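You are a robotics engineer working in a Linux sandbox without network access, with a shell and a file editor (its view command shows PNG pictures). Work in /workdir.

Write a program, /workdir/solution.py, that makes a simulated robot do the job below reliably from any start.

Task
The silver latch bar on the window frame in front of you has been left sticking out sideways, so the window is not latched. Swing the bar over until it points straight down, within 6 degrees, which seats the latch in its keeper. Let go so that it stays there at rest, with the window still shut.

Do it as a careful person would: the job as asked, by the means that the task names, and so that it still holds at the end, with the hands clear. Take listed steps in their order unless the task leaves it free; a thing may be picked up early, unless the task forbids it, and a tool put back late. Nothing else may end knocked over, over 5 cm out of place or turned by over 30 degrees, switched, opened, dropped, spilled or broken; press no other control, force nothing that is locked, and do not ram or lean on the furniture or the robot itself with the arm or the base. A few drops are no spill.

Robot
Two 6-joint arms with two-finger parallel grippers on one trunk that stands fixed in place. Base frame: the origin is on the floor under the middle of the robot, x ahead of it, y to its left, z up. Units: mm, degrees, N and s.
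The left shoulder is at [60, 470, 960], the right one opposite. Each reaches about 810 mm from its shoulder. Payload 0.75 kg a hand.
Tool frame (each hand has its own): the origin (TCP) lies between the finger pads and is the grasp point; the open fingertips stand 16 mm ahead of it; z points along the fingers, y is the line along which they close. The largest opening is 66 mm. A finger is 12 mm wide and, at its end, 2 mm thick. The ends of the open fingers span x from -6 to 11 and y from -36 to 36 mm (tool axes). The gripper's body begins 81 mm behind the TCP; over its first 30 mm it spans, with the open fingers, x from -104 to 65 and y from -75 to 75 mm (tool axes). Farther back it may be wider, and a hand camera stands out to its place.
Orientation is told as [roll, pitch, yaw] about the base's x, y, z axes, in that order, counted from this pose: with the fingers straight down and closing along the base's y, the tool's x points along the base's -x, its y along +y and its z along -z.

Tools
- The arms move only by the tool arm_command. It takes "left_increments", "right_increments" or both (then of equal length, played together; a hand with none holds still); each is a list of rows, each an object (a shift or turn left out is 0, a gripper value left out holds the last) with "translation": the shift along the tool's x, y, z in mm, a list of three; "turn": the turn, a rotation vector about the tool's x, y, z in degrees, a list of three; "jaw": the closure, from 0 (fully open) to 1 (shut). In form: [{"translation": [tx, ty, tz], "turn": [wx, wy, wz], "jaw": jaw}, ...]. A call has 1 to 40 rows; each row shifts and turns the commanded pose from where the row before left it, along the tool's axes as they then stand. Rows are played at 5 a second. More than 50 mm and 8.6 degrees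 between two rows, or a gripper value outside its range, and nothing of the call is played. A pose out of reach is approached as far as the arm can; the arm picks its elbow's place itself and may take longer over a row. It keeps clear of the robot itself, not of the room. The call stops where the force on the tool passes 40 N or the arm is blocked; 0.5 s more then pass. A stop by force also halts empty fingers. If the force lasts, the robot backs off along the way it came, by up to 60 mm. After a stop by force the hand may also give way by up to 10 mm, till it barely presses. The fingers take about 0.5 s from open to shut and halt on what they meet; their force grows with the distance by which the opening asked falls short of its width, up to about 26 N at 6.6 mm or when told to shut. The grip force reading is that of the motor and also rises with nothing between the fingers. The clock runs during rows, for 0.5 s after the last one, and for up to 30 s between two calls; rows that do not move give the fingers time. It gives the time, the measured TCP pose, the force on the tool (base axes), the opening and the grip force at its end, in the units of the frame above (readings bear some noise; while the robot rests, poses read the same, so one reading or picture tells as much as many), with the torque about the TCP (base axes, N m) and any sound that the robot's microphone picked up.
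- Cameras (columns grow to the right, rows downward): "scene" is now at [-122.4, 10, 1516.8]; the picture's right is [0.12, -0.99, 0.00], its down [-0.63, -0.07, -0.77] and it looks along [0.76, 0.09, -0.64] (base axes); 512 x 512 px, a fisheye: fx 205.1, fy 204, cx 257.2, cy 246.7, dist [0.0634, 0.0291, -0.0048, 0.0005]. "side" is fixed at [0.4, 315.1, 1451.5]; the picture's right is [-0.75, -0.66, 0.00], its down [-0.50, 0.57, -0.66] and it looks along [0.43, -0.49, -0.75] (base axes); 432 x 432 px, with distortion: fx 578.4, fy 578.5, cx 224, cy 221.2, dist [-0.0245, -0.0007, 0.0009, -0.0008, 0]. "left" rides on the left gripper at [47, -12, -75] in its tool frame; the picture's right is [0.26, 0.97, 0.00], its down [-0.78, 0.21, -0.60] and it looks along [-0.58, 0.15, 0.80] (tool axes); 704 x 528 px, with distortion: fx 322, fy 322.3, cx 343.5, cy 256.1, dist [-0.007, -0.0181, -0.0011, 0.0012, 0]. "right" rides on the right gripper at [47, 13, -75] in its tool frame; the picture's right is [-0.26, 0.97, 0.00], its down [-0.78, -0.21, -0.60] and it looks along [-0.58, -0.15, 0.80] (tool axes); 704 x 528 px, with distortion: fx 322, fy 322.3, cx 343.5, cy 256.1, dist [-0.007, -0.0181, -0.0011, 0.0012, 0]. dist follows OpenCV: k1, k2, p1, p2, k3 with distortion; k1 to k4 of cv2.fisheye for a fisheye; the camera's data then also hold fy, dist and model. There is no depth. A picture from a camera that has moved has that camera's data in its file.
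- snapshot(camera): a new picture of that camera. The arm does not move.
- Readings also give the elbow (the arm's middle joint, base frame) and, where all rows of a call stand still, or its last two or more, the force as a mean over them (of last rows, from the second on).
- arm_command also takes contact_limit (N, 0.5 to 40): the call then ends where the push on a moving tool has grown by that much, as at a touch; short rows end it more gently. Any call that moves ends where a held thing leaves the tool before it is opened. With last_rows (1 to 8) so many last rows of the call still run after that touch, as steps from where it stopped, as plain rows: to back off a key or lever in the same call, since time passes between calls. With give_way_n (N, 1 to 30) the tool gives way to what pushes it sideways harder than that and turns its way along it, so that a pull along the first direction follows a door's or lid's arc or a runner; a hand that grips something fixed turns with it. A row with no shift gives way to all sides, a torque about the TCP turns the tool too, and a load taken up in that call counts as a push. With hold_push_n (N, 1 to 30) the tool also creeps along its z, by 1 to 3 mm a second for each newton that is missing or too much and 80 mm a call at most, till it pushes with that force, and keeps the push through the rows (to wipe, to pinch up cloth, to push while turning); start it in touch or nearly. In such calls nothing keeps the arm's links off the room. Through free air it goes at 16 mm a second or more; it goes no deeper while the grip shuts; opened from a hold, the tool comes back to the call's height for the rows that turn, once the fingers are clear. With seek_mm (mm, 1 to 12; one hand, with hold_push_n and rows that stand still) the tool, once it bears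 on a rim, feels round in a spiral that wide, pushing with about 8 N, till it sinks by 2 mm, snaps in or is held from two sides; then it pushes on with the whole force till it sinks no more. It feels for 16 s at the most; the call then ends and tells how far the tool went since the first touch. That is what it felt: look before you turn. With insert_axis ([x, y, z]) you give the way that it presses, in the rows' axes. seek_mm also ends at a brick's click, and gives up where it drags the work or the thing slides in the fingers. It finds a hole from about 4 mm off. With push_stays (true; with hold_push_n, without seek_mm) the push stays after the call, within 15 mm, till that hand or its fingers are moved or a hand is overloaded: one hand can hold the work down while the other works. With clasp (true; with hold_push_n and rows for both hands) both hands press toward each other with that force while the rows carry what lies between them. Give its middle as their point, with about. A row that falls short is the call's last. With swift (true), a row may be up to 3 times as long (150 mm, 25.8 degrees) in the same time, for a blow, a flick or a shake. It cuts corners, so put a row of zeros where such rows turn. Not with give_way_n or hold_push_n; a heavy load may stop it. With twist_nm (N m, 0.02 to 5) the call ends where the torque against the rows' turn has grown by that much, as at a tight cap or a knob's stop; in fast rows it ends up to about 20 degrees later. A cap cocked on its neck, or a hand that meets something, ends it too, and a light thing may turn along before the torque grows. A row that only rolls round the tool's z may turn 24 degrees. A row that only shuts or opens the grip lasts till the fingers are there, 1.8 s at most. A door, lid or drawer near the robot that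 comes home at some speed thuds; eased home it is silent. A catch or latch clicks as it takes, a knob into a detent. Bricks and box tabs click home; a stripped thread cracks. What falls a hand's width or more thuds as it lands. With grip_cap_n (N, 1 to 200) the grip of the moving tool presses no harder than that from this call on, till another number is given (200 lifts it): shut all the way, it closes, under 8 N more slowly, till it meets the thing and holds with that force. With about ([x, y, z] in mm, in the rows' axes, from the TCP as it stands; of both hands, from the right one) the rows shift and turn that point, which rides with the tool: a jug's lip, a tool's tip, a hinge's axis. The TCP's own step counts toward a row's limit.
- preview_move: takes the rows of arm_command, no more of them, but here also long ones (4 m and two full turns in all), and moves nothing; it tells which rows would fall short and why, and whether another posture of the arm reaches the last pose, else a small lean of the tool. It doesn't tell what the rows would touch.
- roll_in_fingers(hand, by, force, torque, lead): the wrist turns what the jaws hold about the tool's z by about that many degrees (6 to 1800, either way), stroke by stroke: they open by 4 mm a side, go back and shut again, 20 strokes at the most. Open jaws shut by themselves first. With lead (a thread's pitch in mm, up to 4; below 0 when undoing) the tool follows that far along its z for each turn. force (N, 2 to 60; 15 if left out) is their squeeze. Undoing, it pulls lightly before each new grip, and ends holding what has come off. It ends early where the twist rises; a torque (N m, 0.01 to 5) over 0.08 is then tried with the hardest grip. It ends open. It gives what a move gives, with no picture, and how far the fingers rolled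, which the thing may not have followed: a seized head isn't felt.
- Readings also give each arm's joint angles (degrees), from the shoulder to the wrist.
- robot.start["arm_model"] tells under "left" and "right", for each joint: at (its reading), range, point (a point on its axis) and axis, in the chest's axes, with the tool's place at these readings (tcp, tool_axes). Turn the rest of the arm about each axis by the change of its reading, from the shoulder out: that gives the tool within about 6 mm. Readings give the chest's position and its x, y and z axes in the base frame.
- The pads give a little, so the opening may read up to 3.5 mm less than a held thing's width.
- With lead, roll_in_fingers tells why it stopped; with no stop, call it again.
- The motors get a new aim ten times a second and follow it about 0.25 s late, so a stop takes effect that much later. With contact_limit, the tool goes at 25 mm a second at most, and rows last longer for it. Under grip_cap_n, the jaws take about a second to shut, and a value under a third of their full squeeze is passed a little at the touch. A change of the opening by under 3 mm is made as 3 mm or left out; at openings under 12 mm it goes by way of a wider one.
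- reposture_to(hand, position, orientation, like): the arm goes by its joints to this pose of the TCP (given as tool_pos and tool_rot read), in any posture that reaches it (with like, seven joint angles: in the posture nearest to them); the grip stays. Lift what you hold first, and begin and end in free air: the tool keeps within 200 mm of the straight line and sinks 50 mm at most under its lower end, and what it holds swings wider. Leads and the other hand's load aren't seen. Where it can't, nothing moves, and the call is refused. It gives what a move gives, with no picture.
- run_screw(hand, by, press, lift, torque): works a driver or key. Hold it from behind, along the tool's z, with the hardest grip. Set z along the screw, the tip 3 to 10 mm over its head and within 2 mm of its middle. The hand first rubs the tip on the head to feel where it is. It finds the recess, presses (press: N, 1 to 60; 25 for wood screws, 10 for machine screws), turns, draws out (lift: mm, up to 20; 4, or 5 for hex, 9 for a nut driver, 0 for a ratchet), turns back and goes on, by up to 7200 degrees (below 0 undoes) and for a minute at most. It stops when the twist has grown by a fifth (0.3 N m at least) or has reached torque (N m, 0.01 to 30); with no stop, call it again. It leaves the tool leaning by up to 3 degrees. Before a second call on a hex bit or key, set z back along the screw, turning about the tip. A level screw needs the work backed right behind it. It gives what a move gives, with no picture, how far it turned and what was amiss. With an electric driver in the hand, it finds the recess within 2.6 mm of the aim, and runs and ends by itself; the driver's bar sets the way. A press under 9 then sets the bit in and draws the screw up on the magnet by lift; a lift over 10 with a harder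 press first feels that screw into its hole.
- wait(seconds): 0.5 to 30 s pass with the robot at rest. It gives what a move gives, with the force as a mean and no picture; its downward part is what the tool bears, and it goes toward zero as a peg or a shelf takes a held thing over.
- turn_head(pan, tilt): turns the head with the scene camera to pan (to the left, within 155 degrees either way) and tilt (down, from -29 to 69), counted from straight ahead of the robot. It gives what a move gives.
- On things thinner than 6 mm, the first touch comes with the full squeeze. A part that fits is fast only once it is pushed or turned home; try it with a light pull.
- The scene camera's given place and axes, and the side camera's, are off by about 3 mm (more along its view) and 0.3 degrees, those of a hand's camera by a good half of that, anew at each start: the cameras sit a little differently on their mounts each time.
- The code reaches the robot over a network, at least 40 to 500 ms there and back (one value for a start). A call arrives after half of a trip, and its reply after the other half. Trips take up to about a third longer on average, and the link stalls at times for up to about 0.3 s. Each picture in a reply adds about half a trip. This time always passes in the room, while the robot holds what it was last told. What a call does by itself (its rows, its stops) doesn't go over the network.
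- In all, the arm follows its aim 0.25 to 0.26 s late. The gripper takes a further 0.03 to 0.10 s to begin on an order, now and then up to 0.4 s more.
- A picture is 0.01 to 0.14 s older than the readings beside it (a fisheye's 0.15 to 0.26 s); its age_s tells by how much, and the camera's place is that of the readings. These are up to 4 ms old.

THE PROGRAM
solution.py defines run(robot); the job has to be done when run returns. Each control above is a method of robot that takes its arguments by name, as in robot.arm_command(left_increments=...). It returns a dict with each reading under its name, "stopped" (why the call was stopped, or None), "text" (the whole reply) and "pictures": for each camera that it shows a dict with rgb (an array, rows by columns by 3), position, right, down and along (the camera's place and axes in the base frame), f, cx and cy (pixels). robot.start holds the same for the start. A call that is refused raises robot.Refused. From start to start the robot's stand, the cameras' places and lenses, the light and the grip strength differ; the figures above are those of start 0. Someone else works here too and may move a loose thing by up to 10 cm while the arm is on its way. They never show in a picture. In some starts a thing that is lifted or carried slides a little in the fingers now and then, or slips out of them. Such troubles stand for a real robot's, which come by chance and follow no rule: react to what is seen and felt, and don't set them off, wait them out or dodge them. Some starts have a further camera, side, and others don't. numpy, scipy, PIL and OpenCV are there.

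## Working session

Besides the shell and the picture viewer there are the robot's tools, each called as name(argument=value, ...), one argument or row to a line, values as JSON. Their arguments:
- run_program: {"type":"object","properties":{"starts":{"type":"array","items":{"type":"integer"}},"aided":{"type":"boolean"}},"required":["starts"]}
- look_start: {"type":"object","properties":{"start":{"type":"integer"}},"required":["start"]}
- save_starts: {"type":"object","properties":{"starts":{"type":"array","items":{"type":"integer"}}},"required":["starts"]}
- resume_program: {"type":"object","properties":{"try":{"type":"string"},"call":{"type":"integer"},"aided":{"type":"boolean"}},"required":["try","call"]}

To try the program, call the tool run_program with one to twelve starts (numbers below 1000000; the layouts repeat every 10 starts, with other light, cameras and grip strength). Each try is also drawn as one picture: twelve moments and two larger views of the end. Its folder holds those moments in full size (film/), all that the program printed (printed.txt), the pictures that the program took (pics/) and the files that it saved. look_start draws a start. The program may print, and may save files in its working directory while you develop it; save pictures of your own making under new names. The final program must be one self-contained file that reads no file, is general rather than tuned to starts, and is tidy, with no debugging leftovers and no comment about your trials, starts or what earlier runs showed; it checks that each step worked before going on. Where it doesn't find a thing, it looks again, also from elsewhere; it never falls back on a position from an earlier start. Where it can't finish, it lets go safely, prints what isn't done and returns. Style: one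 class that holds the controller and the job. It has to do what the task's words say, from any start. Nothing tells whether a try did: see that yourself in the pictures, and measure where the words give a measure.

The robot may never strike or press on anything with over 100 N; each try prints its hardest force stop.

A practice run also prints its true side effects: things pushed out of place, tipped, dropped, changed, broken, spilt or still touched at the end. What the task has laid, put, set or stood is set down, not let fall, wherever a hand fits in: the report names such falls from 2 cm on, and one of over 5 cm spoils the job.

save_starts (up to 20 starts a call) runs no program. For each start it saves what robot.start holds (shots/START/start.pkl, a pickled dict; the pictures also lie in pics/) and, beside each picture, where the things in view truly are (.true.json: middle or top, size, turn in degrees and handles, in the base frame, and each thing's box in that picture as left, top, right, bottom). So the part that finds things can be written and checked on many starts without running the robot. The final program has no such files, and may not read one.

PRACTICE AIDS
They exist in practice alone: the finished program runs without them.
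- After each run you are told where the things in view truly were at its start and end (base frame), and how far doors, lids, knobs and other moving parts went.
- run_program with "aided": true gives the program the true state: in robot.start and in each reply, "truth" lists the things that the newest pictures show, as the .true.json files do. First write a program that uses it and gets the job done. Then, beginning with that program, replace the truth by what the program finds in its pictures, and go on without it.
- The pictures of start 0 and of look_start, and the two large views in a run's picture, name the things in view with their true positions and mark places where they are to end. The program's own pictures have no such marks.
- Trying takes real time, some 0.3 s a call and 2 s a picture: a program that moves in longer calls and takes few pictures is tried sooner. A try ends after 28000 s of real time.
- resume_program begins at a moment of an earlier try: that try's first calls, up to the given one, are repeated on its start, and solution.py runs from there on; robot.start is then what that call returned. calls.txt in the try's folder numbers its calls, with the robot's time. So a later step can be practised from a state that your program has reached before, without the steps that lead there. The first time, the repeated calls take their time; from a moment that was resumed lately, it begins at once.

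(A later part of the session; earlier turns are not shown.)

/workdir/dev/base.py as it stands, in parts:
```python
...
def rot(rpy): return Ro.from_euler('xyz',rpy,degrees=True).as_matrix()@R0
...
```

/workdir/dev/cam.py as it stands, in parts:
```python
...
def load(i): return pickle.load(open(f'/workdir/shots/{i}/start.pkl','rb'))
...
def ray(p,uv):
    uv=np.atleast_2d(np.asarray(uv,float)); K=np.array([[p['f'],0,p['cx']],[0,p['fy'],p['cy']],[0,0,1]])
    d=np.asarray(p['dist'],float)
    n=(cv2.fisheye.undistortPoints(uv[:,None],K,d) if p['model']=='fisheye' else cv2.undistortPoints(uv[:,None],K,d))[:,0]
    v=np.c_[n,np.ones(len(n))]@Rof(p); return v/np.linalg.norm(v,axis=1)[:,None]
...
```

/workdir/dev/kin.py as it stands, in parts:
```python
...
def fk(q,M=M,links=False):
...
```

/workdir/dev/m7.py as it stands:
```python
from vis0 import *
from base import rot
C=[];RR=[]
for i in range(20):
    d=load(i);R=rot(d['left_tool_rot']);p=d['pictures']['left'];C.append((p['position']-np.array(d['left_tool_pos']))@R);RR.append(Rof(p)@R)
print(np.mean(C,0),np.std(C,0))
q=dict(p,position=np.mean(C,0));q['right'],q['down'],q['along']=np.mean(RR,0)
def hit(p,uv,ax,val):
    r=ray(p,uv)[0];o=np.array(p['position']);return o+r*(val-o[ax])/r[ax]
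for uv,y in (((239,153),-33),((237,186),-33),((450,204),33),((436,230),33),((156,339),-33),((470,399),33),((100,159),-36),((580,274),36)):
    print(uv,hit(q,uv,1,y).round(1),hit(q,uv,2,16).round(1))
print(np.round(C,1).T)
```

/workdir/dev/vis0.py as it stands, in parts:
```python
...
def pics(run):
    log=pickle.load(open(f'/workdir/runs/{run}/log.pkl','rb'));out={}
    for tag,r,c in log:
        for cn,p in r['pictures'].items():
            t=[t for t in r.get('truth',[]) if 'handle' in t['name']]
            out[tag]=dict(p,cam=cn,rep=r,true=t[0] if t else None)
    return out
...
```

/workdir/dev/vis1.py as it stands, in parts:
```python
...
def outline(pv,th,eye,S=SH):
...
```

View /workdir/dev/z.png

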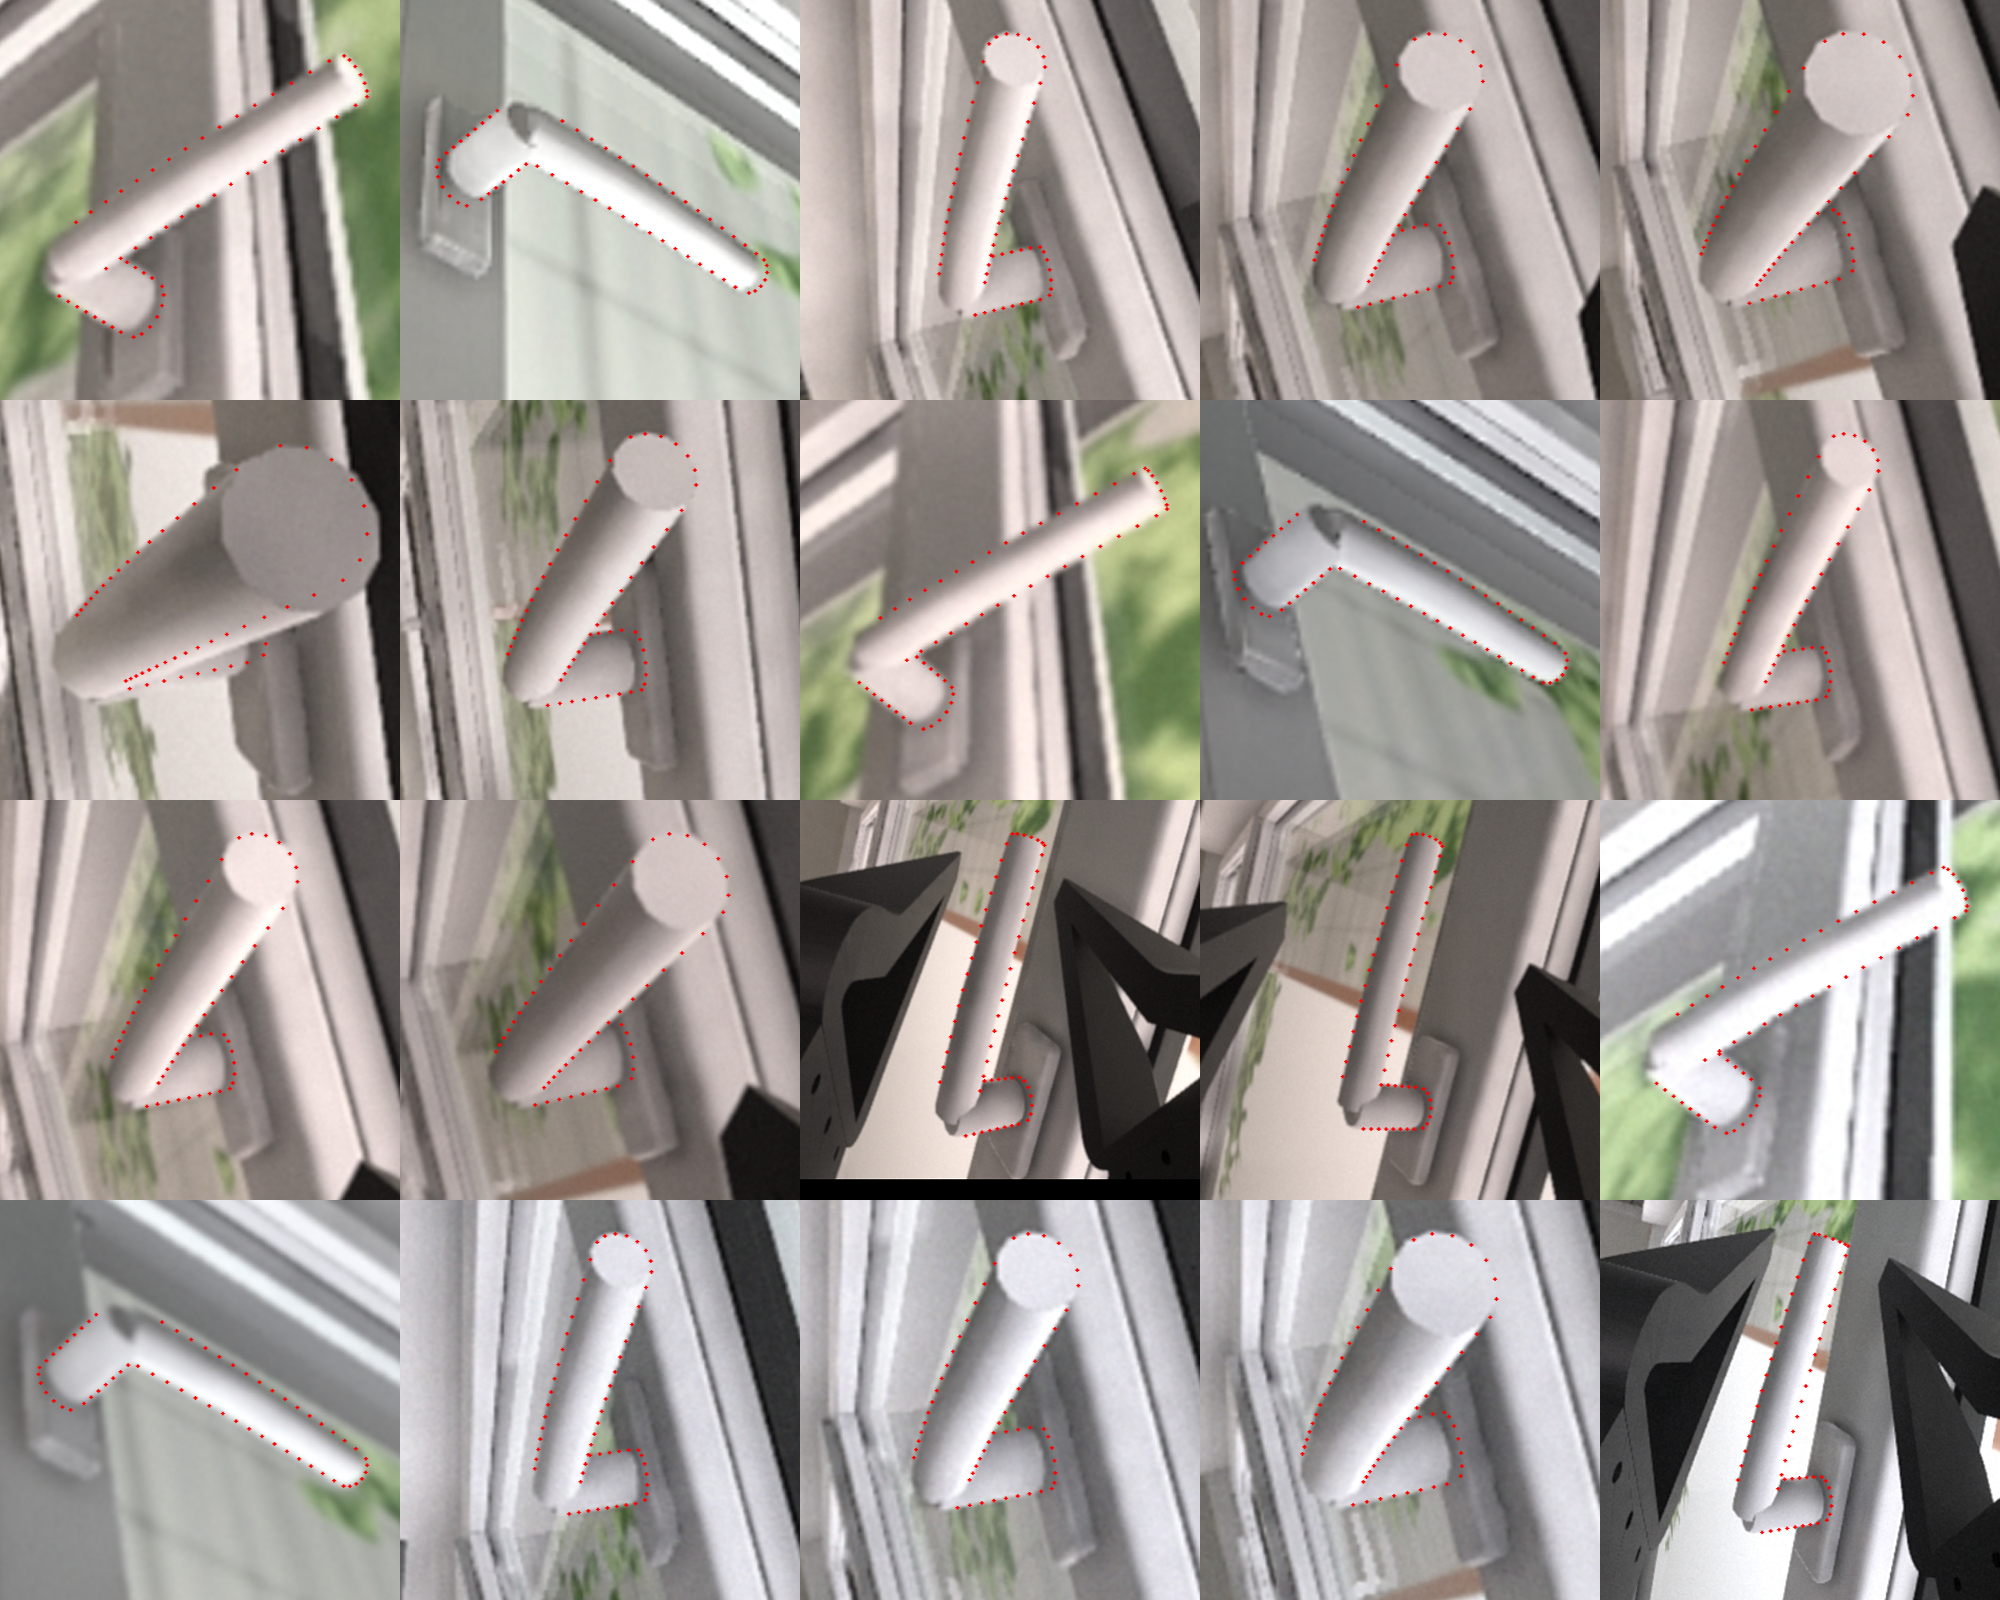

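```bash
cd /workdir/dev; cat > m8.py <<'E'
from kin import *
from base import rot
import sys
def jac(q,M):
    P,R=fk(q,M);J=np.zeros((6,6))
    for k,i in enumerate((0,1,3,4,5,6)):
        d=np.array(q,float);d[i]+=.01;p,r=fk(d,M);J[:3,k]=(p-P)/1000/np.radians(.01);J[3:,k]=Ro.from_matrix(r@R.T).as_rotvec()/np.radians(.01)
    return J
for run,st in (('002_start2',2),('003_start0',0),('003_start1',1),('003_start2',2)):
    M=load(st)['arm_model']['left'];log=pickle.load(open(f'../runs/{run}/log.pkl','rb'));D=[];T=[];tags=[];qs=[]
    for tag,r,c in log:
        if r['pictures'] or tag.startswith('R') or r['stopped']: continue
        q=r['left_joint angles'];P=np.array(r['left_tool_pos']);R=rot(r['left_tool_rot']);J=jac(q,M)
        e=np.r_[(P-c['left'][0])/1000,Ro.from_matrix(R@c['left'][1].T).as_rotvec()]
        D.append(np.linalg.solve(J,e));T.append(J.T@np.r_[r['left_ft_force'],r['left_wrist_torque']]);tags.append(tag);qs.append(q)
        if run=='003_start2': print('%8s'%tag,np.degrees(D[-1]).round(1),T[-1].round(2),np.round(fk(q,M)[0]-P,1))
    D=np.array(D);T=np.array(T)
    print(run,[np.polyfit(D[:,i],T[:,i],1).round(1).tolist() for i in range(6)])
E
python3 m8.py
```

```text
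002_start2 [[102.1, 0.3], [137.9, -2.8], [117.2, -0.1], [58.9, -0.3], [-31.6, -0.9], [11.2, -0.1]]
003_start0 [[134.3, -0.1], [243.9, -2.2], [219.3, -1.1], [10.1, 0.0], [-37.6, -0.4], [0.1, -0.1]]
003_start1 [[143.7, -0.1], [189.8, -3.7], [266.6, -0.5], [26.0, 0.2], [165.3, -0.9], [11.3, -0.1]]
  L look [ 0.1  1.1 -0.5 -0.3  0.4  0.8] [-0.14 -0.1  -4.9  -0.04 -2.86  0.06] [ 0.  -0.2  0.3]
  repost [ 0.1 -0.  -0.1 -0.2  0.4  0.1] [ 1.09 -3.07 -3.35 -0.   -1.26 -0.09] [-0.2  0.2 -0.3]
      90 [-0.2  0.   1.  -0.1  0.1  0. ] [-0.35 -1.87  2.22 -0.11  0.53 -0.04] [-0.5 -0.3 -0.2]
      45 [-0.2  0.   0.7 -0.3  0.3  0.2] [-0.1  -2.43  1.65 -0.13  0.24 -0.04] [-0.2 -0.2 -0.1]
       0 [-0.3  0.1  0.8 -0.6 -0.2  0.2] [-0.63 -1.43  2.78 -0.09  0.24 -0.02] [ 0.1  0.  -0.3]
   close [ 0.4  0.5  0.7 -0.2  0.1 -0.4] [ 1.12 -2.69  1.54 -0.37  0.2  -0.1 ] [-0.1 -0.2  0. ]
   th 80 [ 0.4 -1.   0.9 -0.4  0.1  0.1] [ 1.7  -6.53  3.53 -0.46 -0.48  0.06] [-0.2 -0.3  0. ]
   th 70 [ 0.5 -1.   0.9 -0.3 -0.3 -1. ] [ 1.87 -6.35  2.55 -0.8  -0.87 -0.24] [-0.2 -0.1 -0.2]
   th 60 [ 0.5 -0.9  0.8 -0.6 -0.3 -0.6] [ 1.85 -6.87  2.59 -0.7  -1.29 -0.13] [-0.2 -0.2 -0.1]
   th 50 [ 0.4 -1.   1.  -0.7 -0.3 -0.6] [ 1.97 -6.48  2.71 -0.87 -1.26 -0.21] [-0.1  0.3 -0.3]
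   th 40 [ 0.4 -0.8  1.  -0.8  0.1 -0.4] [ 1.42 -6.11  3.31 -0.54 -1.13  0.01] [-0.1  0.   0. ]
   th 30 [ 0.2 -0.5  1.1 -1.1  0.  -0.8] [ 1.41 -5.64  3.53 -0.91 -1.23 -0.38] [-0.2  0.1 -0.1]
   th 20 [-0.  -0.3  1.4 -1.1  0.  -1.3] [ 0.16 -3.72  4.85 -0.68 -0.91 -0.43] [ 0.3  0.3 -0.5]
   th 10 [-0.2  0.5  1.2 -1.1  0.  -1.6] [ 0.13 -2.35  5.69 -0.79 -0.36 -0.53] [-0.3  0.7 -0.7]
    th 0 [-0.4  1.1  1.5 -0.5  0.1 -2.8] [-0.66 -0.03  6.75 -0.78  0.12 -0.75] [ 0.6 -0.   0.4]
  th -10 [-0.6  1.7  1.8  0.1  0.6 -4.2] [-1.1   3.13  8.58 -0.82  1.3  -0.99] [-0.4 -0.5  0.3]
  th -20 [-1.   2.8  1.7 -0.5  0.7 -3.5] [-1.92  5.92 10.4  -0.79  2.09 -0.95] [-0.4 -0.1 -0.3]
  th -30 [-1.1  4.3  1.1 -0.3  0.6 -3.5] [-2.46  6.8   8.79 -0.65  2.21 -0.95] [-0.5 -0.3  0.3]
  th -40 [-1.2  6.1  0.  -0.3  0.5 -3.6] [-2.82 10.9   6.68 -0.43  2.81 -0.88] [ 0.   0.9 -0.8]
   relax [-0.  -0.2  0.2 -0.2  0.  -0.4] [ 0.32 -4.74 -2.75 -0.04 -0.8  -0.25] [-0.4 -0.2  0.2]
    open [-0.  -0.2  0.2 -0.7 -0.  -0.2] [0.33 0.23 0.34 0.   0.07 0.06] [0.2 0.  0.1]
    back [-0.2  2.7 -0.1 -1.1  0.2  0.8] [ 0.07  4.7  -1.03  0.02  1.21 -0.06] [ 0.  -0.1  0. ]
    back [-0.2  2.4 -0.2 -0.9  0.3  0.5] [-0.58  3.96 -1.31  0.32  1.14  0.06] [ 0.1 -0.2  0.2]
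    back [-0.1  5.3 -2.  -0.2 -1.3 -0.3] [-0.26  4.8  -0.49  0.15  0.82  0.04] [0.  0.1 0.1]
003_start2 [[150.9, 0.4], [132.4, -3.0], [191.8, 0.6], [9.0, -0.3], [51.4, -0.1], [13.6, -0.1]]
```

```bash
cd /workdir/dev; python3 - <<'E'
import pickle
for run in ('003_start0','003_start1','003_start2'):
    for tag,r,c in pickle.load(open(f'../runs/{run}/log.pkl','rb')):
        ex=[l for l in r['text'].split('\n') if not l.startswith(('clock','left_','right_','chest','head','left joints','right joints','stops so'))]
        if ex and not r['pictures']: print(run,tag,ex)
print(r['text']); print(r.keys())
E
```

```text
003_start0 th 30 ['stopped in row 4 (left hand): the force on the tool passed its limit at 40 N (the readings are from after the stop); the commanded pose is now the measured one']
003_start0 relax ['stopped in row 6 (left hand): the force on the tool passed its limit at 40 N (the readings are from after the stop); the commanded pose is now the measured one']
003_start1 th -20 ['heard: thud']
003_start2 back ["left hand out of reach, approached as far as the arm can: row 4 (row 4: the arm would meet the robot's body; short by 15.0 mm and 0.0 degrees)"]
taken
dict_keys(['stopped', 'text', 'taken', 'truth', 'pictures'])
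```

```bash
cd /workdir/dev; cat >> m7.py <<'E'
def plane(a,b,mir):
    r=ray(q,[a,b]);n=np.cross(*r);o=np.array(q['position']).copy()
    if mir: n[1]*=-1;o[1]*=-1
    return n,n@o
for A,B in ((((237,186),(156,339)),((436,230),(470,399))),(((239,153),(100,159)),((450,204),(580,274)))):
    (n1,d1),(n2,d2)=plane(*A,1),plane(*B,0)
    for z in (16,-14): print(z,np.linalg.solve([n1,n2,[0,0,1]],[d1,d2,z]).round(1))
E
python3 m7.py | tail -4
cat > core.py <<'E'
"""Latch a window by swinging its handle from sideways to straight down.

The hand cameras find the handle by its outline. The window's own lines tell how
each camera really stands, which the joint readings give only roughly. One hand then
takes the bar in the notch between its nearly closed fingertips and pushes it round
to its stop, and both hands look at the result from a distance.

Units: mm, degrees, N. The bar's angle is 0 straight down and +90 to the robot's left.
"""
import cv2
import numpy as np
from scipy.optimize import least_squares
from scipy.spatial.transform import Rotation

AHEAD, LEFT, UP = np.eye(3)
FINGERS_DOWN = np.diag([-1.0, 1.0, -1.0])
SIGN = {"left": 1, "right": -1}

# The handle's shape, from its pivot on the face of the sash.
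BAR_LENGTH = 122.0
BAR_STANDOFF = np.polyfit([0, 0.5, 1], [44.0, 44.2, 41.5], 2)
BAR_RADIUS = np.polyfit([0, 0.5, 1], [9.1, 8.6, 7.6], 2)
NECK_RADIUS = 10.3
NECK_FOOT = 8.5
WORKSPACE = np.array([[280, -400, 550], [620, 400, 1250]])

# The robot: edges of an open fingertip (tool axes), and joint stiffness in N m/rad.
FINGERTIP = np.array([[-7.0, 36.0, -14.0], [-0.5, 32.7, 16.0], [10.0, 32.7, 16.0], [14.0, 44.0, -14.0]])
FULL_OPENING = 66.0
JOINT_STIFFNESS = np.array([140.0, 180.0, np.inf, 200.0, 45.0, 50.0, 12.0])

# The push.
NOTCH_GAP = 8.0
PUSH_RADIUS = 103.0
TILT = 15.0
LEAN = (58.0, 45.0)
MAX_PUSH = 28.0
GOOD_MATCH = 0.45
GOOD_ANGLE = 3.0


class Trouble(Exception):
    """A step did not work."""


def unit(v):
    return v / np.linalg.norm(v, axis=-1, keepdims=True)


def turn_matrix(radians):
    return Rotation.from_rotvec(radians).as_matrix()


def turn_vector(matrix):
    return Rotation.from_matrix(matrix).as_rotvec()


def tool_axes(roll_pitch_yaw):
    return Rotation.from_euler("xyz", roll_pitch_yaw, degrees=True).as_matrix() @ FINGERS_DOWN


def bar_direction(angle):
    return np.sin(np.radians(angle)) * LEFT - np.cos(np.radians(angle)) * UP


def bar_axis(pivot, angle, parts):
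    """Points on the bar's centre line, at these parts of its length."""
    return (pivot + np.multiply.outer(parts * BAR_LENGTH, bar_direction(angle))
            - np.multiply.outer(np.polyval(BAR_STANDOFF, parts), AHEAD))


def project(view, points):
    local = (points - view["eye"]) @ view["axes"].T
    return view["focal"] * local[..., :2] / np.maximum(local[..., 2:], 1.0) + view["centre"]


def sight_lines(view, pixels):
    flat = (pixels - view["centre"]) / view["focal"]
    return unit(np.column_stack([flat, np.ones(len(flat))]) @ view["axes"])


def edge_pixels(view, points, tangents):
    """Where edge points show in the picture, and the edges' normals there."""
    pixels = project(view, points)
    along = unit(project(view, points + tangents) - pixels)
    return pixels, along[:, ::-1] * [1, -1]


def edge_field(rgb, blur):
    """Edges as a two-channel picture: (cos, sin) of twice their angle, raw and saturated."""
    smooth = cv2.GaussianBlur(rgb.astype(np.float32), (0, 0), blur)
    gx, gy = cv2.Sobel(smooth, -1, 1, 0, scale=1 / 8), cv2.Sobel(smooth, -1, 0, 1, scale=1 / 8)
    energy = (gx * gx + gy * gy).mean(2)
    grain = max(2.0 / blur ** 2, 6 * float(np.median(energy)))
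    raw = np.dstack([(gx * gx - gy * gy).mean(2), (2 * gx * gy).mean(2)]) / grain
    return raw, raw / (energy / grain + 1)[..., None]


def doubled(normals):
    x, y = normals.T
    return np.column_stack([x * x - y * y, 2 * x * y])


def edge_match(view, field, points, tangents, weights, shifts):
    """How well an outline lies on the picture's edges, -1 to 1, for each shift of it."""
    wanted = (doubled(edge_pixels(view, points, tangents)[1]) * weights[:, None]).ravel()
    scores = []
    for some in np.array_split(shifts, len(shifts) // 5000 + 1):
        pixels = project(view, points + some[:, None]).astype(np.float32)
        scores.append(cv2.remap(field, pixels, None, cv2.INTER_LINEAR).reshape(len(some), -1) @ wanted)
    return np.concatenate(scores)


def lattice(*ranges):
    return np.stack(np.meshgrid(*ranges, indexing="ij"), -1).reshape(-1, len(ranges))


def tube_sides(centres, along, radii, eye):
    """The two lines that bound a round tube as seen from the eye."""
    toward = eye - centres
    toward -= (toward * along).sum(1, keepdims=True) * along
    sine = np.minimum(radii / np.linalg.norm(toward, axis=1), 0.99)[:, None]
    toward = unit(toward)
    side = np.cross(along, toward) * np.sqrt(1 - sine ** 2)
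    return np.vstack([centres + radii[:, None] * (sine * toward + s * side) for s in (1, -1)])


def handle_outline(pivot, angle, eye):
    """Points, tangents and weights of the handle's outline; hidden points weigh nothing."""
    parts = np.linspace(0.1, 0.97, 16)
    centres = bar_axis(pivot, angle, parts)
    along = unit(bar_axis(pivot, angle, parts + 0.01) - centres)
    bar = tube_sides(centres, along, np.polyval(BAR_RADIUS, parts), eye)

    around = np.linspace(0, 2 * np.pi, 16, endpoint=False)[:, None]
    across = np.cross(AHEAD, bar_direction(angle))
    end_out = np.cos(around) * np.cross(across, along[-1]) + np.sin(around) * across
    end = bar_axis(pivot, angle, 1.0) + np.polyval(BAR_RADIUS, 1.0) * end_out
    to_eye = unit(eye - end)
    end_seen = (to_eye @ along[-1]) * (to_eye * end_out).sum(1) < 0

    neck_centres = pivot - np.linspace(NECK_FOOT + 3, 40, 8)[:, None] * AHEAD
    neck = tube_sides(neck_centres, np.tile(AHEAD, (8, 1)), np.full(8, NECK_RADIUS), eye)
    foot_out = np.cos(around) * LEFT + np.sin(around) * UP
    foot = pivot - NECK_FOOT * AHEAD + NECK_RADIUS * foot_out
    foot_seen = (unit(eye - foot) * foot_out).sum(1) > 0.15

    behind = np.vstack([neck, foot])
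    to_bar = bar_axis(pivot, angle, np.linspace(0, 1, 25)) - behind[:, None]
    nearer = (to_bar * unit(eye - behind)[:, None]).sum(2)
    hidden = (((to_bar ** 2).sum(2) - nearer ** 2 < NECK_RADIUS ** 2) & (nearer > -5)).any(1)

    groups = ((0.45, np.ones(32)), (0.2, end_seen), (0.25, ~hidden[:16]), (0.1, foot_seen & ~hidden[16:]))
    weights = np.concatenate([share * seen / max(seen.sum(), 6) for share, seen in groups])
    tangents = np.vstack([along, along, np.cross(along[-1], end_out),
                          np.tile(AHEAD, (16, 1)), np.cross(AHEAD, foot_out)])
    return np.vstack([bar, end, behind]), tangents, weights / weights.sum()


def attitude_error(view):
    """The turn that makes the window's lines in the picture level and upright, or None."""
    grey = cv2.cvtColor(view["rgb"], cv2.COLOR_RGB2GRAY)
    lines = cv2.createLineSegmentDetector().detect(grey)[0]
    if lines is None:
        return None
    ends = lines.reshape(-1, 2, 2)
    lengths = np.linalg.norm(ends[:, 1] - ends[:, 0], axis=1)
    dark = (grey < 0.4 * np.percentile(grey, 85)).astype(np.uint8)
    fingers = cv2.dilate(cv2.erode(dark, np.ones((9, 9))), np.ones((17, 17)))
    middles = np.clip(ends.mean(1).astype(int), 0, np.array(grey.shape[::-1]) - 1)
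    keep = (lengths > 25) & (fingers[middles[:, 1], middles[:, 0]] == 0)
    if keep.sum() < 10:
        return None
    first, second, lengths = sight_lines(view, ends[keep, 0]), sight_lines(view, ends[keep, 1]), lengths[keep]
    normals, sights = unit(np.cross(first, second)), unit(first + second)

    def slants(turns):
        """Each line's slant from level and from upright, in radians."""
        directions = turn_matrix(turns)[..., 1:, :]
        return directions @ normals.T / np.sqrt(np.maximum(1 - (directions @ sights.T) ** 2, 0.02))

    turns = lattice(*[np.radians(np.arange(-11, 11.5))] * 3)
    votes = np.exp(-0.5 * (np.abs(slants(turns)).min(1) / 0.012) ** 2) @ lengths
    turn = turns[(votes * np.exp(-0.5 * (turns ** 2).sum(1) / np.radians(12) ** 2)).argmax()]
    for spread in (0.015, 0.008, 0.005):
        pick = np.abs(slants(turn)).argmin(0), np.arange(len(lengths))
        weights = np.sqrt(lengths / 50) * np.exp(-0.25 * (slants(turn)[pick] / spread) ** 2)
        fit = least_squares(lambda t: np.append(slants(t)[pick] * weights / 0.005, t / 0.1), turn)
        turn = fit.x
    doubt = np.degrees(np.sqrt(np.trace(np.linalg.inv(fit.jac.T @ fit.jac))))
    return turn_matrix(turn) if doubt < 1.0 else None


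def make_view(picture):
    """An undistorted picture with its edges, its camera levelled by the window's lines."""
    focal, centre = np.array([picture["f"], picture["fy"]]), np.array([picture["cx"], picture["cy"]])
    lens = np.array([[focal[0], 0, centre[0]], [0, focal[1], centre[1]], [0, 0, 1]])
    view = {"rgb": cv2.undistort(np.ascontiguousarray(picture["rgb"]), lens, np.array(picture["dist"], float)),
            "eye": np.array(picture["position"], float), "focal": focal, "centre": centre,
            "axes": np.array([picture[k] for k in ("right", "down", "along")], float)}
    view["given_axes"] = view["axes"]
    view["error"] = attitude_error(view)
    if view["error"] is not None:
        view["axes"] = view["axes"] @ view["error"].T
    view["strength"], view["edges"] = edge_field(view["rgb"], 1.0)
    return view


def snap_to_edges(view, pivot, angle, angle_free):
    """Refine the handle's place, and its angle if that is free, to a fraction of a pixel."""
    first = state = np.append(pivot, angle)
    for reach in (4, 3, 2):
        points, tangents, weights = handle_outline(state[:3], state[3], view["eye"])
        pixels, normals = edge_pixels(view, points, tangents)
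        steps = np.arange(-reach, reach + 0.1, 0.25)
        probes = (pixels[:, None] + steps[:, None] * normals[:, None]).astype(np.float32)
        profile = (cv2.remap(view["strength"], probes, None, cv2.INTER_CUBIC) * doubled(normals)[:, None]).sum(2)
        inner = profile[:, 1:-1]
        peaks = np.where((inner > profile[:, :-2]) & (inner >= profile[:, 2:]) & (inner > 0), inner, 0)
        best = (peaks ** 0.25 * np.exp(-0.8 * (steps[1:-1] / reach) ** 2)).argmax(1)
        height = peaks[np.arange(len(best)), best]
        found = pixels + steps[1:-1][best, None] * normals
        trust = np.sqrt(height / (height + 4)) * (weights > 0)

        def misfit(s):
            off = ((project(view, handle_outline(s[:3], s[3], view["eye"])[0]) - found) * normals).sum(1)
            return np.append(trust * off, (s - first) / [30, 30, 30, 30 if angle_free else 0.01])

        state = least_squares(misfit, state, loss="cauchy", f_scale=0.7, max_nfev=15).x
    return state[:3], state[3]


def fit_handle(view, pivot, angles, reach):
    """The handle's (score, pivot, angle) that fits best within reach of a guess."""
    fits = []
    for angle in angles:
        sight = bar_axis(pivot, angle, 0.5) - view["eye"]
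        step = max(1.2, 1.5 * np.linalg.norm(sight) / view["focal"][0])
        sideways = unit(np.cross(sight, AHEAD + UP))
        grid = lattice(*[np.arange(-reach, reach + 0.1, k * step) for k in (1, 1, 4)])
        shifts = grid @ np.array([sideways, np.cross(unit(sight), sideways), unit(sight)])
        scores = edge_match(view, view["edges"], *handle_outline(pivot, angle, view["eye"]), shifts)
        fits.append((scores.max(), pivot + shifts[scores.argmax()], angle))
    refined = []
    for _, place, angle in sorted(fits, key=lambda fit: -fit[0])[:3]:
        place, angle = snap_to_edges(view, place, angle, len(angles) > 1)
        score = edge_match(view, view["edges"], *handle_outline(place, angle, view["eye"]), np.zeros((1, 3)))
        refined.append((score[0], place, angle))
    return max(refined, key=lambda fit: fit[0])


def search_handle(view, half=12, keep=8):
    """Fits of a sideways handle anywhere in the picture, searched in tiles at half size."""
    pad = 2 * half + 1
    field = edge_field(cv2.resize(view["rgb"], None, fx=0.5, fy=0.5, interpolation=cv2.INTER_AREA), 1.0)[1]
    height, width = field.shape[:2]
    tiles = np.lib.stride_tricks.sliding_window_view(
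        np.pad(field, ((pad, pad), (pad, pad), (0, 0))), (pad, pad), axis=(0, 1))
    guesses = []
    for tile in lattice(np.arange(half, width, pad), np.arange(half, height, pad)):
        sight = sight_lines(view, 2.0 * tile[None])[0]
        for distance, angle in lattice(np.geomspace(200, 650, 20), (90, -90)):
            offset = bar_axis(np.zeros(3), angle, 0.3)
            pivot = view["eye"] + distance * sight - offset
            if (pivot < WORKSPACE[0]).any() or (pivot > WORKSPACE[1]).any():
                continue
            points, tangents, weights = handle_outline(pivot, angle, view["eye"])
            pixels, normals = edge_pixels(view, points, tangents)
            corner = np.clip(np.round(pixels / 2 - 0.25).astype(int) + pad - half, 0, [width + pad, height + pad])
            scores = np.tensordot(doubled(normals) * weights[:, None], tiles[corner[:, 1], corner[:, 0]], 2)
            best = tile + np.array(np.unravel_index(scores.argmax(), scores.shape))[::-1] - half
            place = view["eye"] + distance * sight_lines(view, 2.0 * best[None])[0] - offset
            guesses.append((scores.max(), place, angle))
    distinct = []
    for _, place, angle in sorted(guesses, key=lambda guess: -guess[0]):
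        if len(distinct) < keep and all(np.linalg.norm(place - p) > 20 or angle != a for p, a in distinct):
            distinct.append((place, angle))
    return [fit_handle(view, place, [angle], 16) for place, angle in distinct]


def fingertip_shift(views):
    """How far the open fingertips show from where the camera's given mount puts them."""
    parts = np.linspace(0.1, 0.9, 8)[:, None]
    lines = [(a * [1, s, 1], b * [1, s, 1]) for a, b in zip(FINGERTIP, FINGERTIP[1:]) for s in (1, -1)]
    points = np.vstack([a + parts * (b - a) for a, b in lines])
    tangents = np.vstack([np.tile(unit(b - a), (len(parts), 1)) for a, b in lines])
    position, axes = views[0]["tool"]
    mounted = dict(views[0], eye=(views[0]["eye"] - position) @ axes, axes=views[0]["given_axes"] @ axes)
    field = np.mean([cv2.GaussianBlur(view["edges"], (0, 0), 1.5) for view in views], 0)
    shifts = lattice(np.arange(-5, 5.1, 0.25), np.arange(-5, 5.1, 0.25), [0.0])
    scores = edge_match(mounted, field, points, tangents, np.full(len(points), 1 / len(points)), shifts)
    return shifts[scores.argmax()] if scores.max() > 0.25 else np.zeros(3)
E
cat > t1.py <<'E'
import sys,time;from core import *
from vis0 import pics
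for run in sys.argv[1:]:
    P=pics(run)
    for tag in ('Llook','Rlook'):
        p=P[tag];t=time.time();v=make_view(p);t1=time.time();F=sorted(search_handle(v),key=lambda f:-f[0]);pv=np.array(p['true']['pivot'])
        print(run,tag,'%.1f %.1f s'%(t1-t,time.time()-t1),[(round(float(s),2),(q-pv).round().astype(int).tolist(),round(a)) for s,q,a in F])
E
python3 t1.py 003_start0 003_start1 003_start2
```

```text
16 [-3.8 34.3 16. ]
-14 [-13.9  37.  -14. ]
16 [10.5 29.9 16. ]
-14 [ 14.2  51.7 -14. ]
003_start0 Llook 0.1 2.4 s [(0.67, [-1, -3, -1], 90), (0.67, [-1, -3, -1], 90), (0.59, [88, -110, -105], 90), (0.58, [129, -161, -154], 90), (0.57, [17, -26, -23], 90), (0.57, [17, -26, -23], 90), (0.54, [103, -129, -123], 90), (0.46, [-115, 308, 85], -90)]
003_start0 Rlook 0.1 2.4 s [(0.75, [-7, 3, -1], 90), (0.74, [-8, 2, 0], 90), (0.74, [-8, 2, 0], 90), (0.72, [56, 55, -79], 90), (0.71, [47, 47, -68], 90), (0.71, [49, 48, -70], 90), (0.7, [65, 62, -90], 90), (0.69, [67, 63, -92], 90)]
003_start1 Llook 0.1 2.6 s [(0.76, [19, 5, 0], 90), (0.6, [85, -195, 167], 90), (0.58, [104, -217, 158], 90), (0.57, [108, -221, 157], 90), (0.48, [132, -246, 146], 90), (0.48, [109, -96, -125], 90), (0.47, [109, -83, -125], 90), (0.45, [144, -260, 141], 90)]
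003_start1 Rlook 0.1 2.3 s [(0.8, [4, 8, -11], 90), (0.79, [4, 8, -11], 90), (0.74, [38, 57, -62], 90), (0.73, [41, 62, -67], 90), (0.71, [45, 68, -74], 90), (0.69, [57, 86, -93], 90), (0.69, [59, 89, -96], 90), (0.68, [63, 95, -102], 90)]
003_start2 Llook 0.1 2.4 s [(0.67, [10, -4, -11], 90), (0.67, [10, -4, -11], 90), (0.62, [37, -43, -51], 90), (0.61, [62, -78, -86], 90), (0.6, [72, -93, -101], 90), (0.56, [94, -128, -136], 90), (0.56, [94, -127, -135], 90), (0.5, [77, -91, -109], 90)]
003_start2 Rlook 0.1 2.4 s [(0.78, [3, 5, -1], 90), (0.73, [41, 48, -56], 90), (0.73, [41, 48, -56], 90), (0.7, [6, 3, 2], 90), (0.7, [6, 3, 3], 90), (0.69, [53, 64, -76], 90), (0.69, [56, 67, -80], 90), (0.68, [49, 52, -70], 90)]
```

```bash
cd /workdir/dev; sed -i 's/^FINGERTIP = .*/FINGERTIP = np.array([[-13.9, 37.0, -14.0], [-0.5, 32.7, 16.0], [10.0, 32.7, 16.0], [14.2, 51.7, -14.0]])/' core.py
cat > job.py <<'E'


class WindowLatcher:
    def __init__(self, robot):
        self.robot = robot
        self.reading = robot.start
        self.aim = {hand: self.pose(hand) for hand in SIGN}
        self.views = {hand: [] for hand in SIGN}
        self.hand = None           # the hand on whose side the bar sticks out
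        self.pivot = None          # the handle's pivot as that hand's camera sees it
        self.angle = None
        self.error = np.eye(3)     # turn from that hand's reading to its true attitude
        self.mount = np.zeros(3)   # its camera's place, tool axes
        self.tip_shift = np.zeros(3)
        self.lag = np.zeros(3)     # how far that hand trails its aim on the way to the bar

    # ---- controller

    def pose(self, hand):
        return np.array(self.reading[f"{hand}_tool_pos"]), tool_axes(self.reading[f"{hand}_tool_rot"])

    def rows_to(self, hand, goal, step):
        (position, axes), (goal_position, goal_axes) = self.aim[hand], goal
        shift, turn = goal_position - position, turn_vector(axes.T @ goal_axes)
        count = int(np.clip(np.ceil(max(np.linalg.norm(shift) / step, np.degrees(np.linalg.norm(turn)) / 5)), 1, 40))
        return [{"translation": (shift / count @ axes @ turn_matrix(turn * k / count)).tolist(),
                 "turn": np.degrees(turn / count).tolist()} for k in range(count)]

    def play(self, hand, rows, goal, **options):
        """Send rows that end at the goal; tell whether they ran without a stop."""
        self.reading = self.robot.arm_command(**{f"{hand}_increments": rows}, **options)
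        self.aim[hand] = self.pose(hand) if self.reading["stopped"] else goal
        return not self.reading["stopped"]

    def move(self, hand, goal, step=20.0):
        return self.play(hand, self.rows_to(hand, goal, step), goal)

    def travel(self, hand, goal, step=20.0):
        """A move through free air, which has to arrive."""
        if not self.move(hand, goal, step):
            raise Trouble(f"the {hand} hand was stopped: {self.reading['stopped']}")
        if np.linalg.norm(self.pose(hand)[0] - goal[0]) > 40:
            raise Trouble(f"the {hand} hand cannot reach {goal[0].round()}")

    def set_gap(self, hand, gap):
        self.play(hand, [{"jaw": 1 - gap / FULL_OPENING}] * 3, self.aim[hand])

    def reposture(self, hand, goal, wrist_pitch):
        position, axes = goal
        angles = Rotation.from_matrix(axes @ FINGERS_DOWN).as_euler("xyz", degrees=True)
        self.reading = self.robot.reposture_to(hand=hand, position=position.tolist(), orientation=angles.tolist(),
                                               like=[60, 0, 0, 125, 0, wrist_pitch, 0])
        self.aim[hand] = self.pose(hand) if self.reading["stopped"] else goal
        if self.reading["stopped"]:
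            raise Trouble(f"the {hand} hand was stopped: {self.reading['stopped']}")

    def compliance(self, point):
        """How far a point of the working hand shifts (mm) and turns (rad) for each newton on it."""
        model = self.robot.start["arm_model"][self.hand]
        turned, moved = np.eye(3), np.array(self.reading["chest position"], float)
        spins, shifts = [], []
        for axis, on_axis, was, now in zip(np.array(model["axis"]), np.array(model["point"]), model["at"],
                                           self.reading[f"{self.hand}_joint angles"]):
            spins.append(turned @ axis)
            shifts.append(np.cross(spins[-1], point - turned @ on_axis - moved))
            joint = turn_matrix(axis * np.radians(now - was))
            turned, moved = turned @ joint, moved + turned @ (on_axis - joint @ on_axis)
        joint_turns = np.array(shifts) / 1000 / JOINT_STIFFNESS[:, None]
        return np.array(shifts).T @ joint_turns, np.array(spins).T @ joint_turns

    # ---- where the working hand and the bar meet

    def hand_axes(self, angle):
        """The hand's true attitude for a bar at this angle, with the fingers closing across the bar."""
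        sign = SIGN[self.hand]
        lean = np.interp(sign * angle, (0, 90), LEAN)
        fingers = np.sin(np.radians(TILT)) * AHEAD + np.cos(np.radians(TILT)) * bar_direction(-sign * lean)
        closing = unit(np.cross(fingers, bar_direction(angle))) * sign
        return np.column_stack([np.cross(closing, fingers), closing, fingers])

    def seat(self, angle):
        """Where the bar's centre line lies, in tool axes, when it bears on both fingertips."""
        slant = abs(self.hand_axes(angle)[:, 2] @ bar_direction(angle))
        radius = np.polyval(BAR_RADIUS, PUSH_RADIUS / BAR_LENGTH)
        half_tip = (FINGERTIP[2, 0] - FINGERTIP[1, 0]) / 2
        ahead = (np.sqrt(radius ** 2 - (NOTCH_GAP / 2) ** 2) + half_tip * slant) / np.sqrt(1 - slant ** 2)
        return np.array([FINGERTIP[1, 0] + half_tip, 0, FINGERTIP[1, 2] + ahead]) + self.tip_shift

    def seat_now(self, angle):
        position, axes = self.pose(self.hand)
        return position + axes @ self.mount + self.error @ axes @ (self.seat(angle) - self.mount)

    def seat_pose(self, angle, offset, turn=(0, 0, 0)):
        """The pose, as the arm reads it, that puts the seat so far off its place on the bar."""
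        true_axes = turn_matrix(turn) @ self.hand_axes(angle)
        axes = self.error.T @ true_axes
        point = bar_axis(self.pivot, angle, PUSH_RADIUS / BAR_LENGTH) + offset
        return point - true_axes @ (self.seat(angle) - self.mount) - axes @ self.mount, axes

    def way_out(self, angle):
        """Back along the fingers, but parallel to the window: the gap before it is narrow."""
        return -unit(self.hand_axes(angle)[:, 2] * [0, 1, 1])

    # ---- seeing

    def look(self, hand):
        view = make_view(self.robot.snapshot(camera=hand)["pictures"][hand])
        view["tool"] = self.pose(hand)
        if self.reading[f"{hand}_finger_gap"] > FULL_OPENING - 1:
            self.views[hand].append(view)
        return view

    def lookout_pose(self, hand, yaw=60.0, height=960.0):
        """Fingers down over the robot's own mounting plate, the camera toward the window."""
        return np.array([190.0, 190.0 * SIGN[hand], height]), tool_axes([0, 0, -yaw * SIGN[hand]])

    def adopt(self, view, pivot):
        position, axes = view["tool"]
        self.pivot, self.error, self.mount = pivot, view["error"], (view["eye"] - position) @ axes

    def find_handle(self):
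        """Look with both hands, from one place after another, until two views agree."""
        found = []
        for yaw, height in ((60, 960), (40, 1000), (75, 930), (55, 1120), (25, 960), (30, 1200)):
            for hand in SIGN:
                self.travel(hand, self.lookout_pose(hand, yaw, height))
            for hand in SIGN:
                view = self.look(hand)
                if view["error"] is not None:
                    found += [(*fit, hand, view) for fit in search_handle(view) if fit[0] > GOOD_MATCH]
            pairs = [(a[0] + b[0] - np.linalg.norm(a[1] - b[1]) / 400, a) for a in found for b in found
                     if a[2] * SIGN[a[3]] > 0 and a[2] * b[2] > 0 and a[3] != b[3]
                     and np.linalg.norm(a[1] - b[1]) < 55]
            if pairs:
                _, pivot, self.angle, self.hand, view = max(pairs, key=lambda pair: pair[0])[1]
                self.adopt(view, pivot)
                return
        raise Trouble("no sideways handle was found")

    def sight_bar(self, standoff, reach):
        """Go to this distance from the bar and measure it from there, or from a little aside."""
        for aside in (0, 15, -10):
            offset = self.way_out(self.angle) * standoff + aside * (UP - 0.5 * AHEAD)
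            position, axes = self.seat_pose(self.angle, offset)
            self.travel(self.hand, (position - self.lag, axes))
            self.lag = self.pose(self.hand)[0] - self.aim[self.hand][0]
            view = self.look(self.hand)
            if view["error"] is not None:
                score, pivot, _ = fit_handle(view, self.pivot, [self.angle], reach)
                self.note("sight", standoff, score, pivot, np.degrees(turn_vector(view["error"])))
                if score > GOOD_MATCH:
                    self.adopt(view, pivot)
                    return
        raise Trouble("the handle was lost from view")

    def measure_angle(self):
        """Look at the bar from both lookouts and take the angle that they show."""
        angles = SIGN[self.hand] * np.arange(0, 91, 6)
        for yaw, height in ((60, 960), (50, 930), (68, 1000)):
            fits = []
            for hand in SIGN:
                self.travel(hand, self.lookout_pose(hand, yaw, height))
                view = self.look(hand)
                if view["error"] is not None:
                    fits.append(fit_handle(view, self.pivot, angles, 40))
                    self.note("measure", hand, *fits[-1])
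            seen = [angle for score, _, angle in fits if score > GOOD_MATCH]
            if len(seen) == 2 and np.ptp(seen) < 4:
                self.angle = float(np.mean(seen))
                return
        raise Trouble("the bar's angle could not be seen")

    # ---- the job

    def staging_pose(self):
        """Clear of the window, with the wrist bent as it is for the push."""
        sign = SIGN[self.hand]
        return np.array([235.0, 110.0 * sign, max(930.0, self.pivot[2] + 120)]), self.hand_axes(90 * sign)

    def approach(self):
        """Bring the notch between the fingertips to just short of the bar."""
        self.reposture(self.hand, self.staging_pose(), -20)
        self.lag = np.zeros(3)
        self.sight_bar(130, 35)
        self.sight_bar(75, 15)
        self.sight_bar(38, 8)
        self.tip_shift = fingertip_shift(self.views[self.hand])
        self.note("tips", self.tip_shift)
        self.set_gap(self.hand, NOTCH_GAP)
        out = self.way_out(self.angle)
        across = unit(np.cross(out, bar_direction(self.angle)))
        for standoff in (22, 12, 8, 7, 6):
            position, axes = self.seat_pose(self.angle, out * standoff)
            self.travel(self.hand, (position - self.lag, axes), 8)
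            miss = self.seat_now(self.angle) - bar_axis(self.pivot, self.angle, PUSH_RADIUS / BAR_LENGTH) - out * standoff
            self.lag += miss
            self.note("near", standoff, miss)
            if standoff < 20 and abs(miss @ across) < 1.5:
                return

    def push(self):
        """Push the bar round in short steps, harder where it falls behind, until its stop holds it."""
        sign = SIGN[self.hand]
        left, force, inward, held = sign * self.angle, 6.0, 0.0, 0
        for _ in range(30):
            goal = max(left - np.clip(left / 2, 4, 9), -2)
            angle = sign * max(goal, 0)
            outward = bar_direction(sign * goal)
            onward = -sign * np.cross(AHEAD, outward)
            shift, turn = self.compliance(self.seat_now(angle))
            load = force * (onward + 0.2 * AHEAD)
            beyond = onward * PUSH_RADIUS * np.radians(max(-goal, 0))
            ran = self.move(self.hand, self.seat_pose(
                angle, beyond + shift @ load - inward * outward - self.lag, turn @ load), 5)
            off = self.seat_now(angle) - bar_axis(self.pivot, 0, PUSH_RADIUS / BAR_LENGTH) * [1, 0, 0] - self.pivot * [0, 1, 1]
            now = sign * np.degrees(np.arctan2(off[1], -off[2]))
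            self.note("push", goal, now, np.hypot(off[1], off[2]), off[0], force, inward)
            moved, left = left - now, now
            self.angle = sign * np.clip(left, 0, 90)
            if not ran or abs(off[0]) > 10:
                return
            held = held + 1 if moved < 0.7 else 0
            if held >= (2 if left < 4 else 5) or left < -6:
                return
            force = np.clip(force + 0.7 * np.radians(left - goal) * PUSH_RADIUS / (onward @ shift @ onward), 3, MAX_PUSH)
            inward = np.clip(inward + 0.5 * (np.hypot(off[1], off[2]) - PUSH_RADIUS), -15, 15)

    def withdraw(self):
        """Take the push off, open the fingers, and go back to the lookout."""
        hand, out = self.hand, self.way_out(self.angle)
        position, axes = self.pose(hand)
        self.move(hand, (position + 12 * out, axes), 10)
        self.set_gap(hand, 34)
        self.move(hand, (position + 70 * out + 10 * UP, axes))
        self.set_gap(hand, FULL_OPENING)
        self.travel(hand, self.seat_pose(90 * SIGN[hand], 130 * self.way_out(90 * SIGN[hand])))
        self.travel(hand, self.staging_pose())
        self.reposture(hand, self.lookout_pose(hand), 70)

    def note(self, *a):
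        pass

    def run(self):
        try:
            self.find_handle()
            for _ in range(4):
                self.approach()
                self.push()
                self.withdraw()
                self.measure_angle()
                if abs(self.angle) < GOOD_ANGLE:
                    print(f"Latched: the bar stands {abs(self.angle):.1f} degrees from straight down.")
                    return
        except Trouble as trouble:
            print("Not done:", trouble)


def run(robot):
    WindowLatcher(robot).run()
E
cat > hook.py <<'E'


import pickle
class Spy:
    def __init__(s,r): s.r=r;s.start=r.start;s.Refused=r.Refused;s.log=[];s.truth=r.start.get('truth');s.n=0
    def __getattr__(s,k):
        f=getattr(s.r,k)
        def g(**kw):
            r=f(**kw);s.n+=1
            if r.get('truth'): s.truth=r['truth']
            s.log.append(('%d_%s'%(s.n,kw.get('camera',k)),r,None))
            ex=[l for l in r['text'].split('\n') if not l.startswith(('clock','left_','right_','chest','head p','left joints','right joints','stops so','taken'))]
            if ex: print('  !!',s.n,ex)
            return r
        return g
def run(robot):
    spy=Spy(robot)
    class D(WindowLatcher):
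        def note(s,tag,*a):
            h=s.hand;r=s.reading
            tr=[t['now'] for t in r.get('truth') or []]
            print(spy.n,tag,*[np.round(x,2 if np.ndim(x)==0 and abs(x)<1 else 1) if not isinstance(x,str) else x for x in a],*(['| F',r[h+'_ft_force'],'%.0f'%np.linalg.norm(r[h+'_ft_force']),'gap',r[h+'_finger_gap'],'q',np.round(r[h+'_joint angles']).astype(int)[[1,4,5]],'T',tr] if tag in('push','near') else []))
            if SNAP and tag=='push' and spy.n%4==0: spy.snapshot(camera=h)
    try: D(spy).run()
    finally: pickle.dump(spy.log,open('log.pkl','wb'))
E
cat > mk.sh <<'E'
cd /workdir/dev; cat core.py job.py hook.py > ../solution.py; echo "SNAP=${1:-0}" >> ../solution.py
E
sh mk.sh 1
```

```text
(no output)
```

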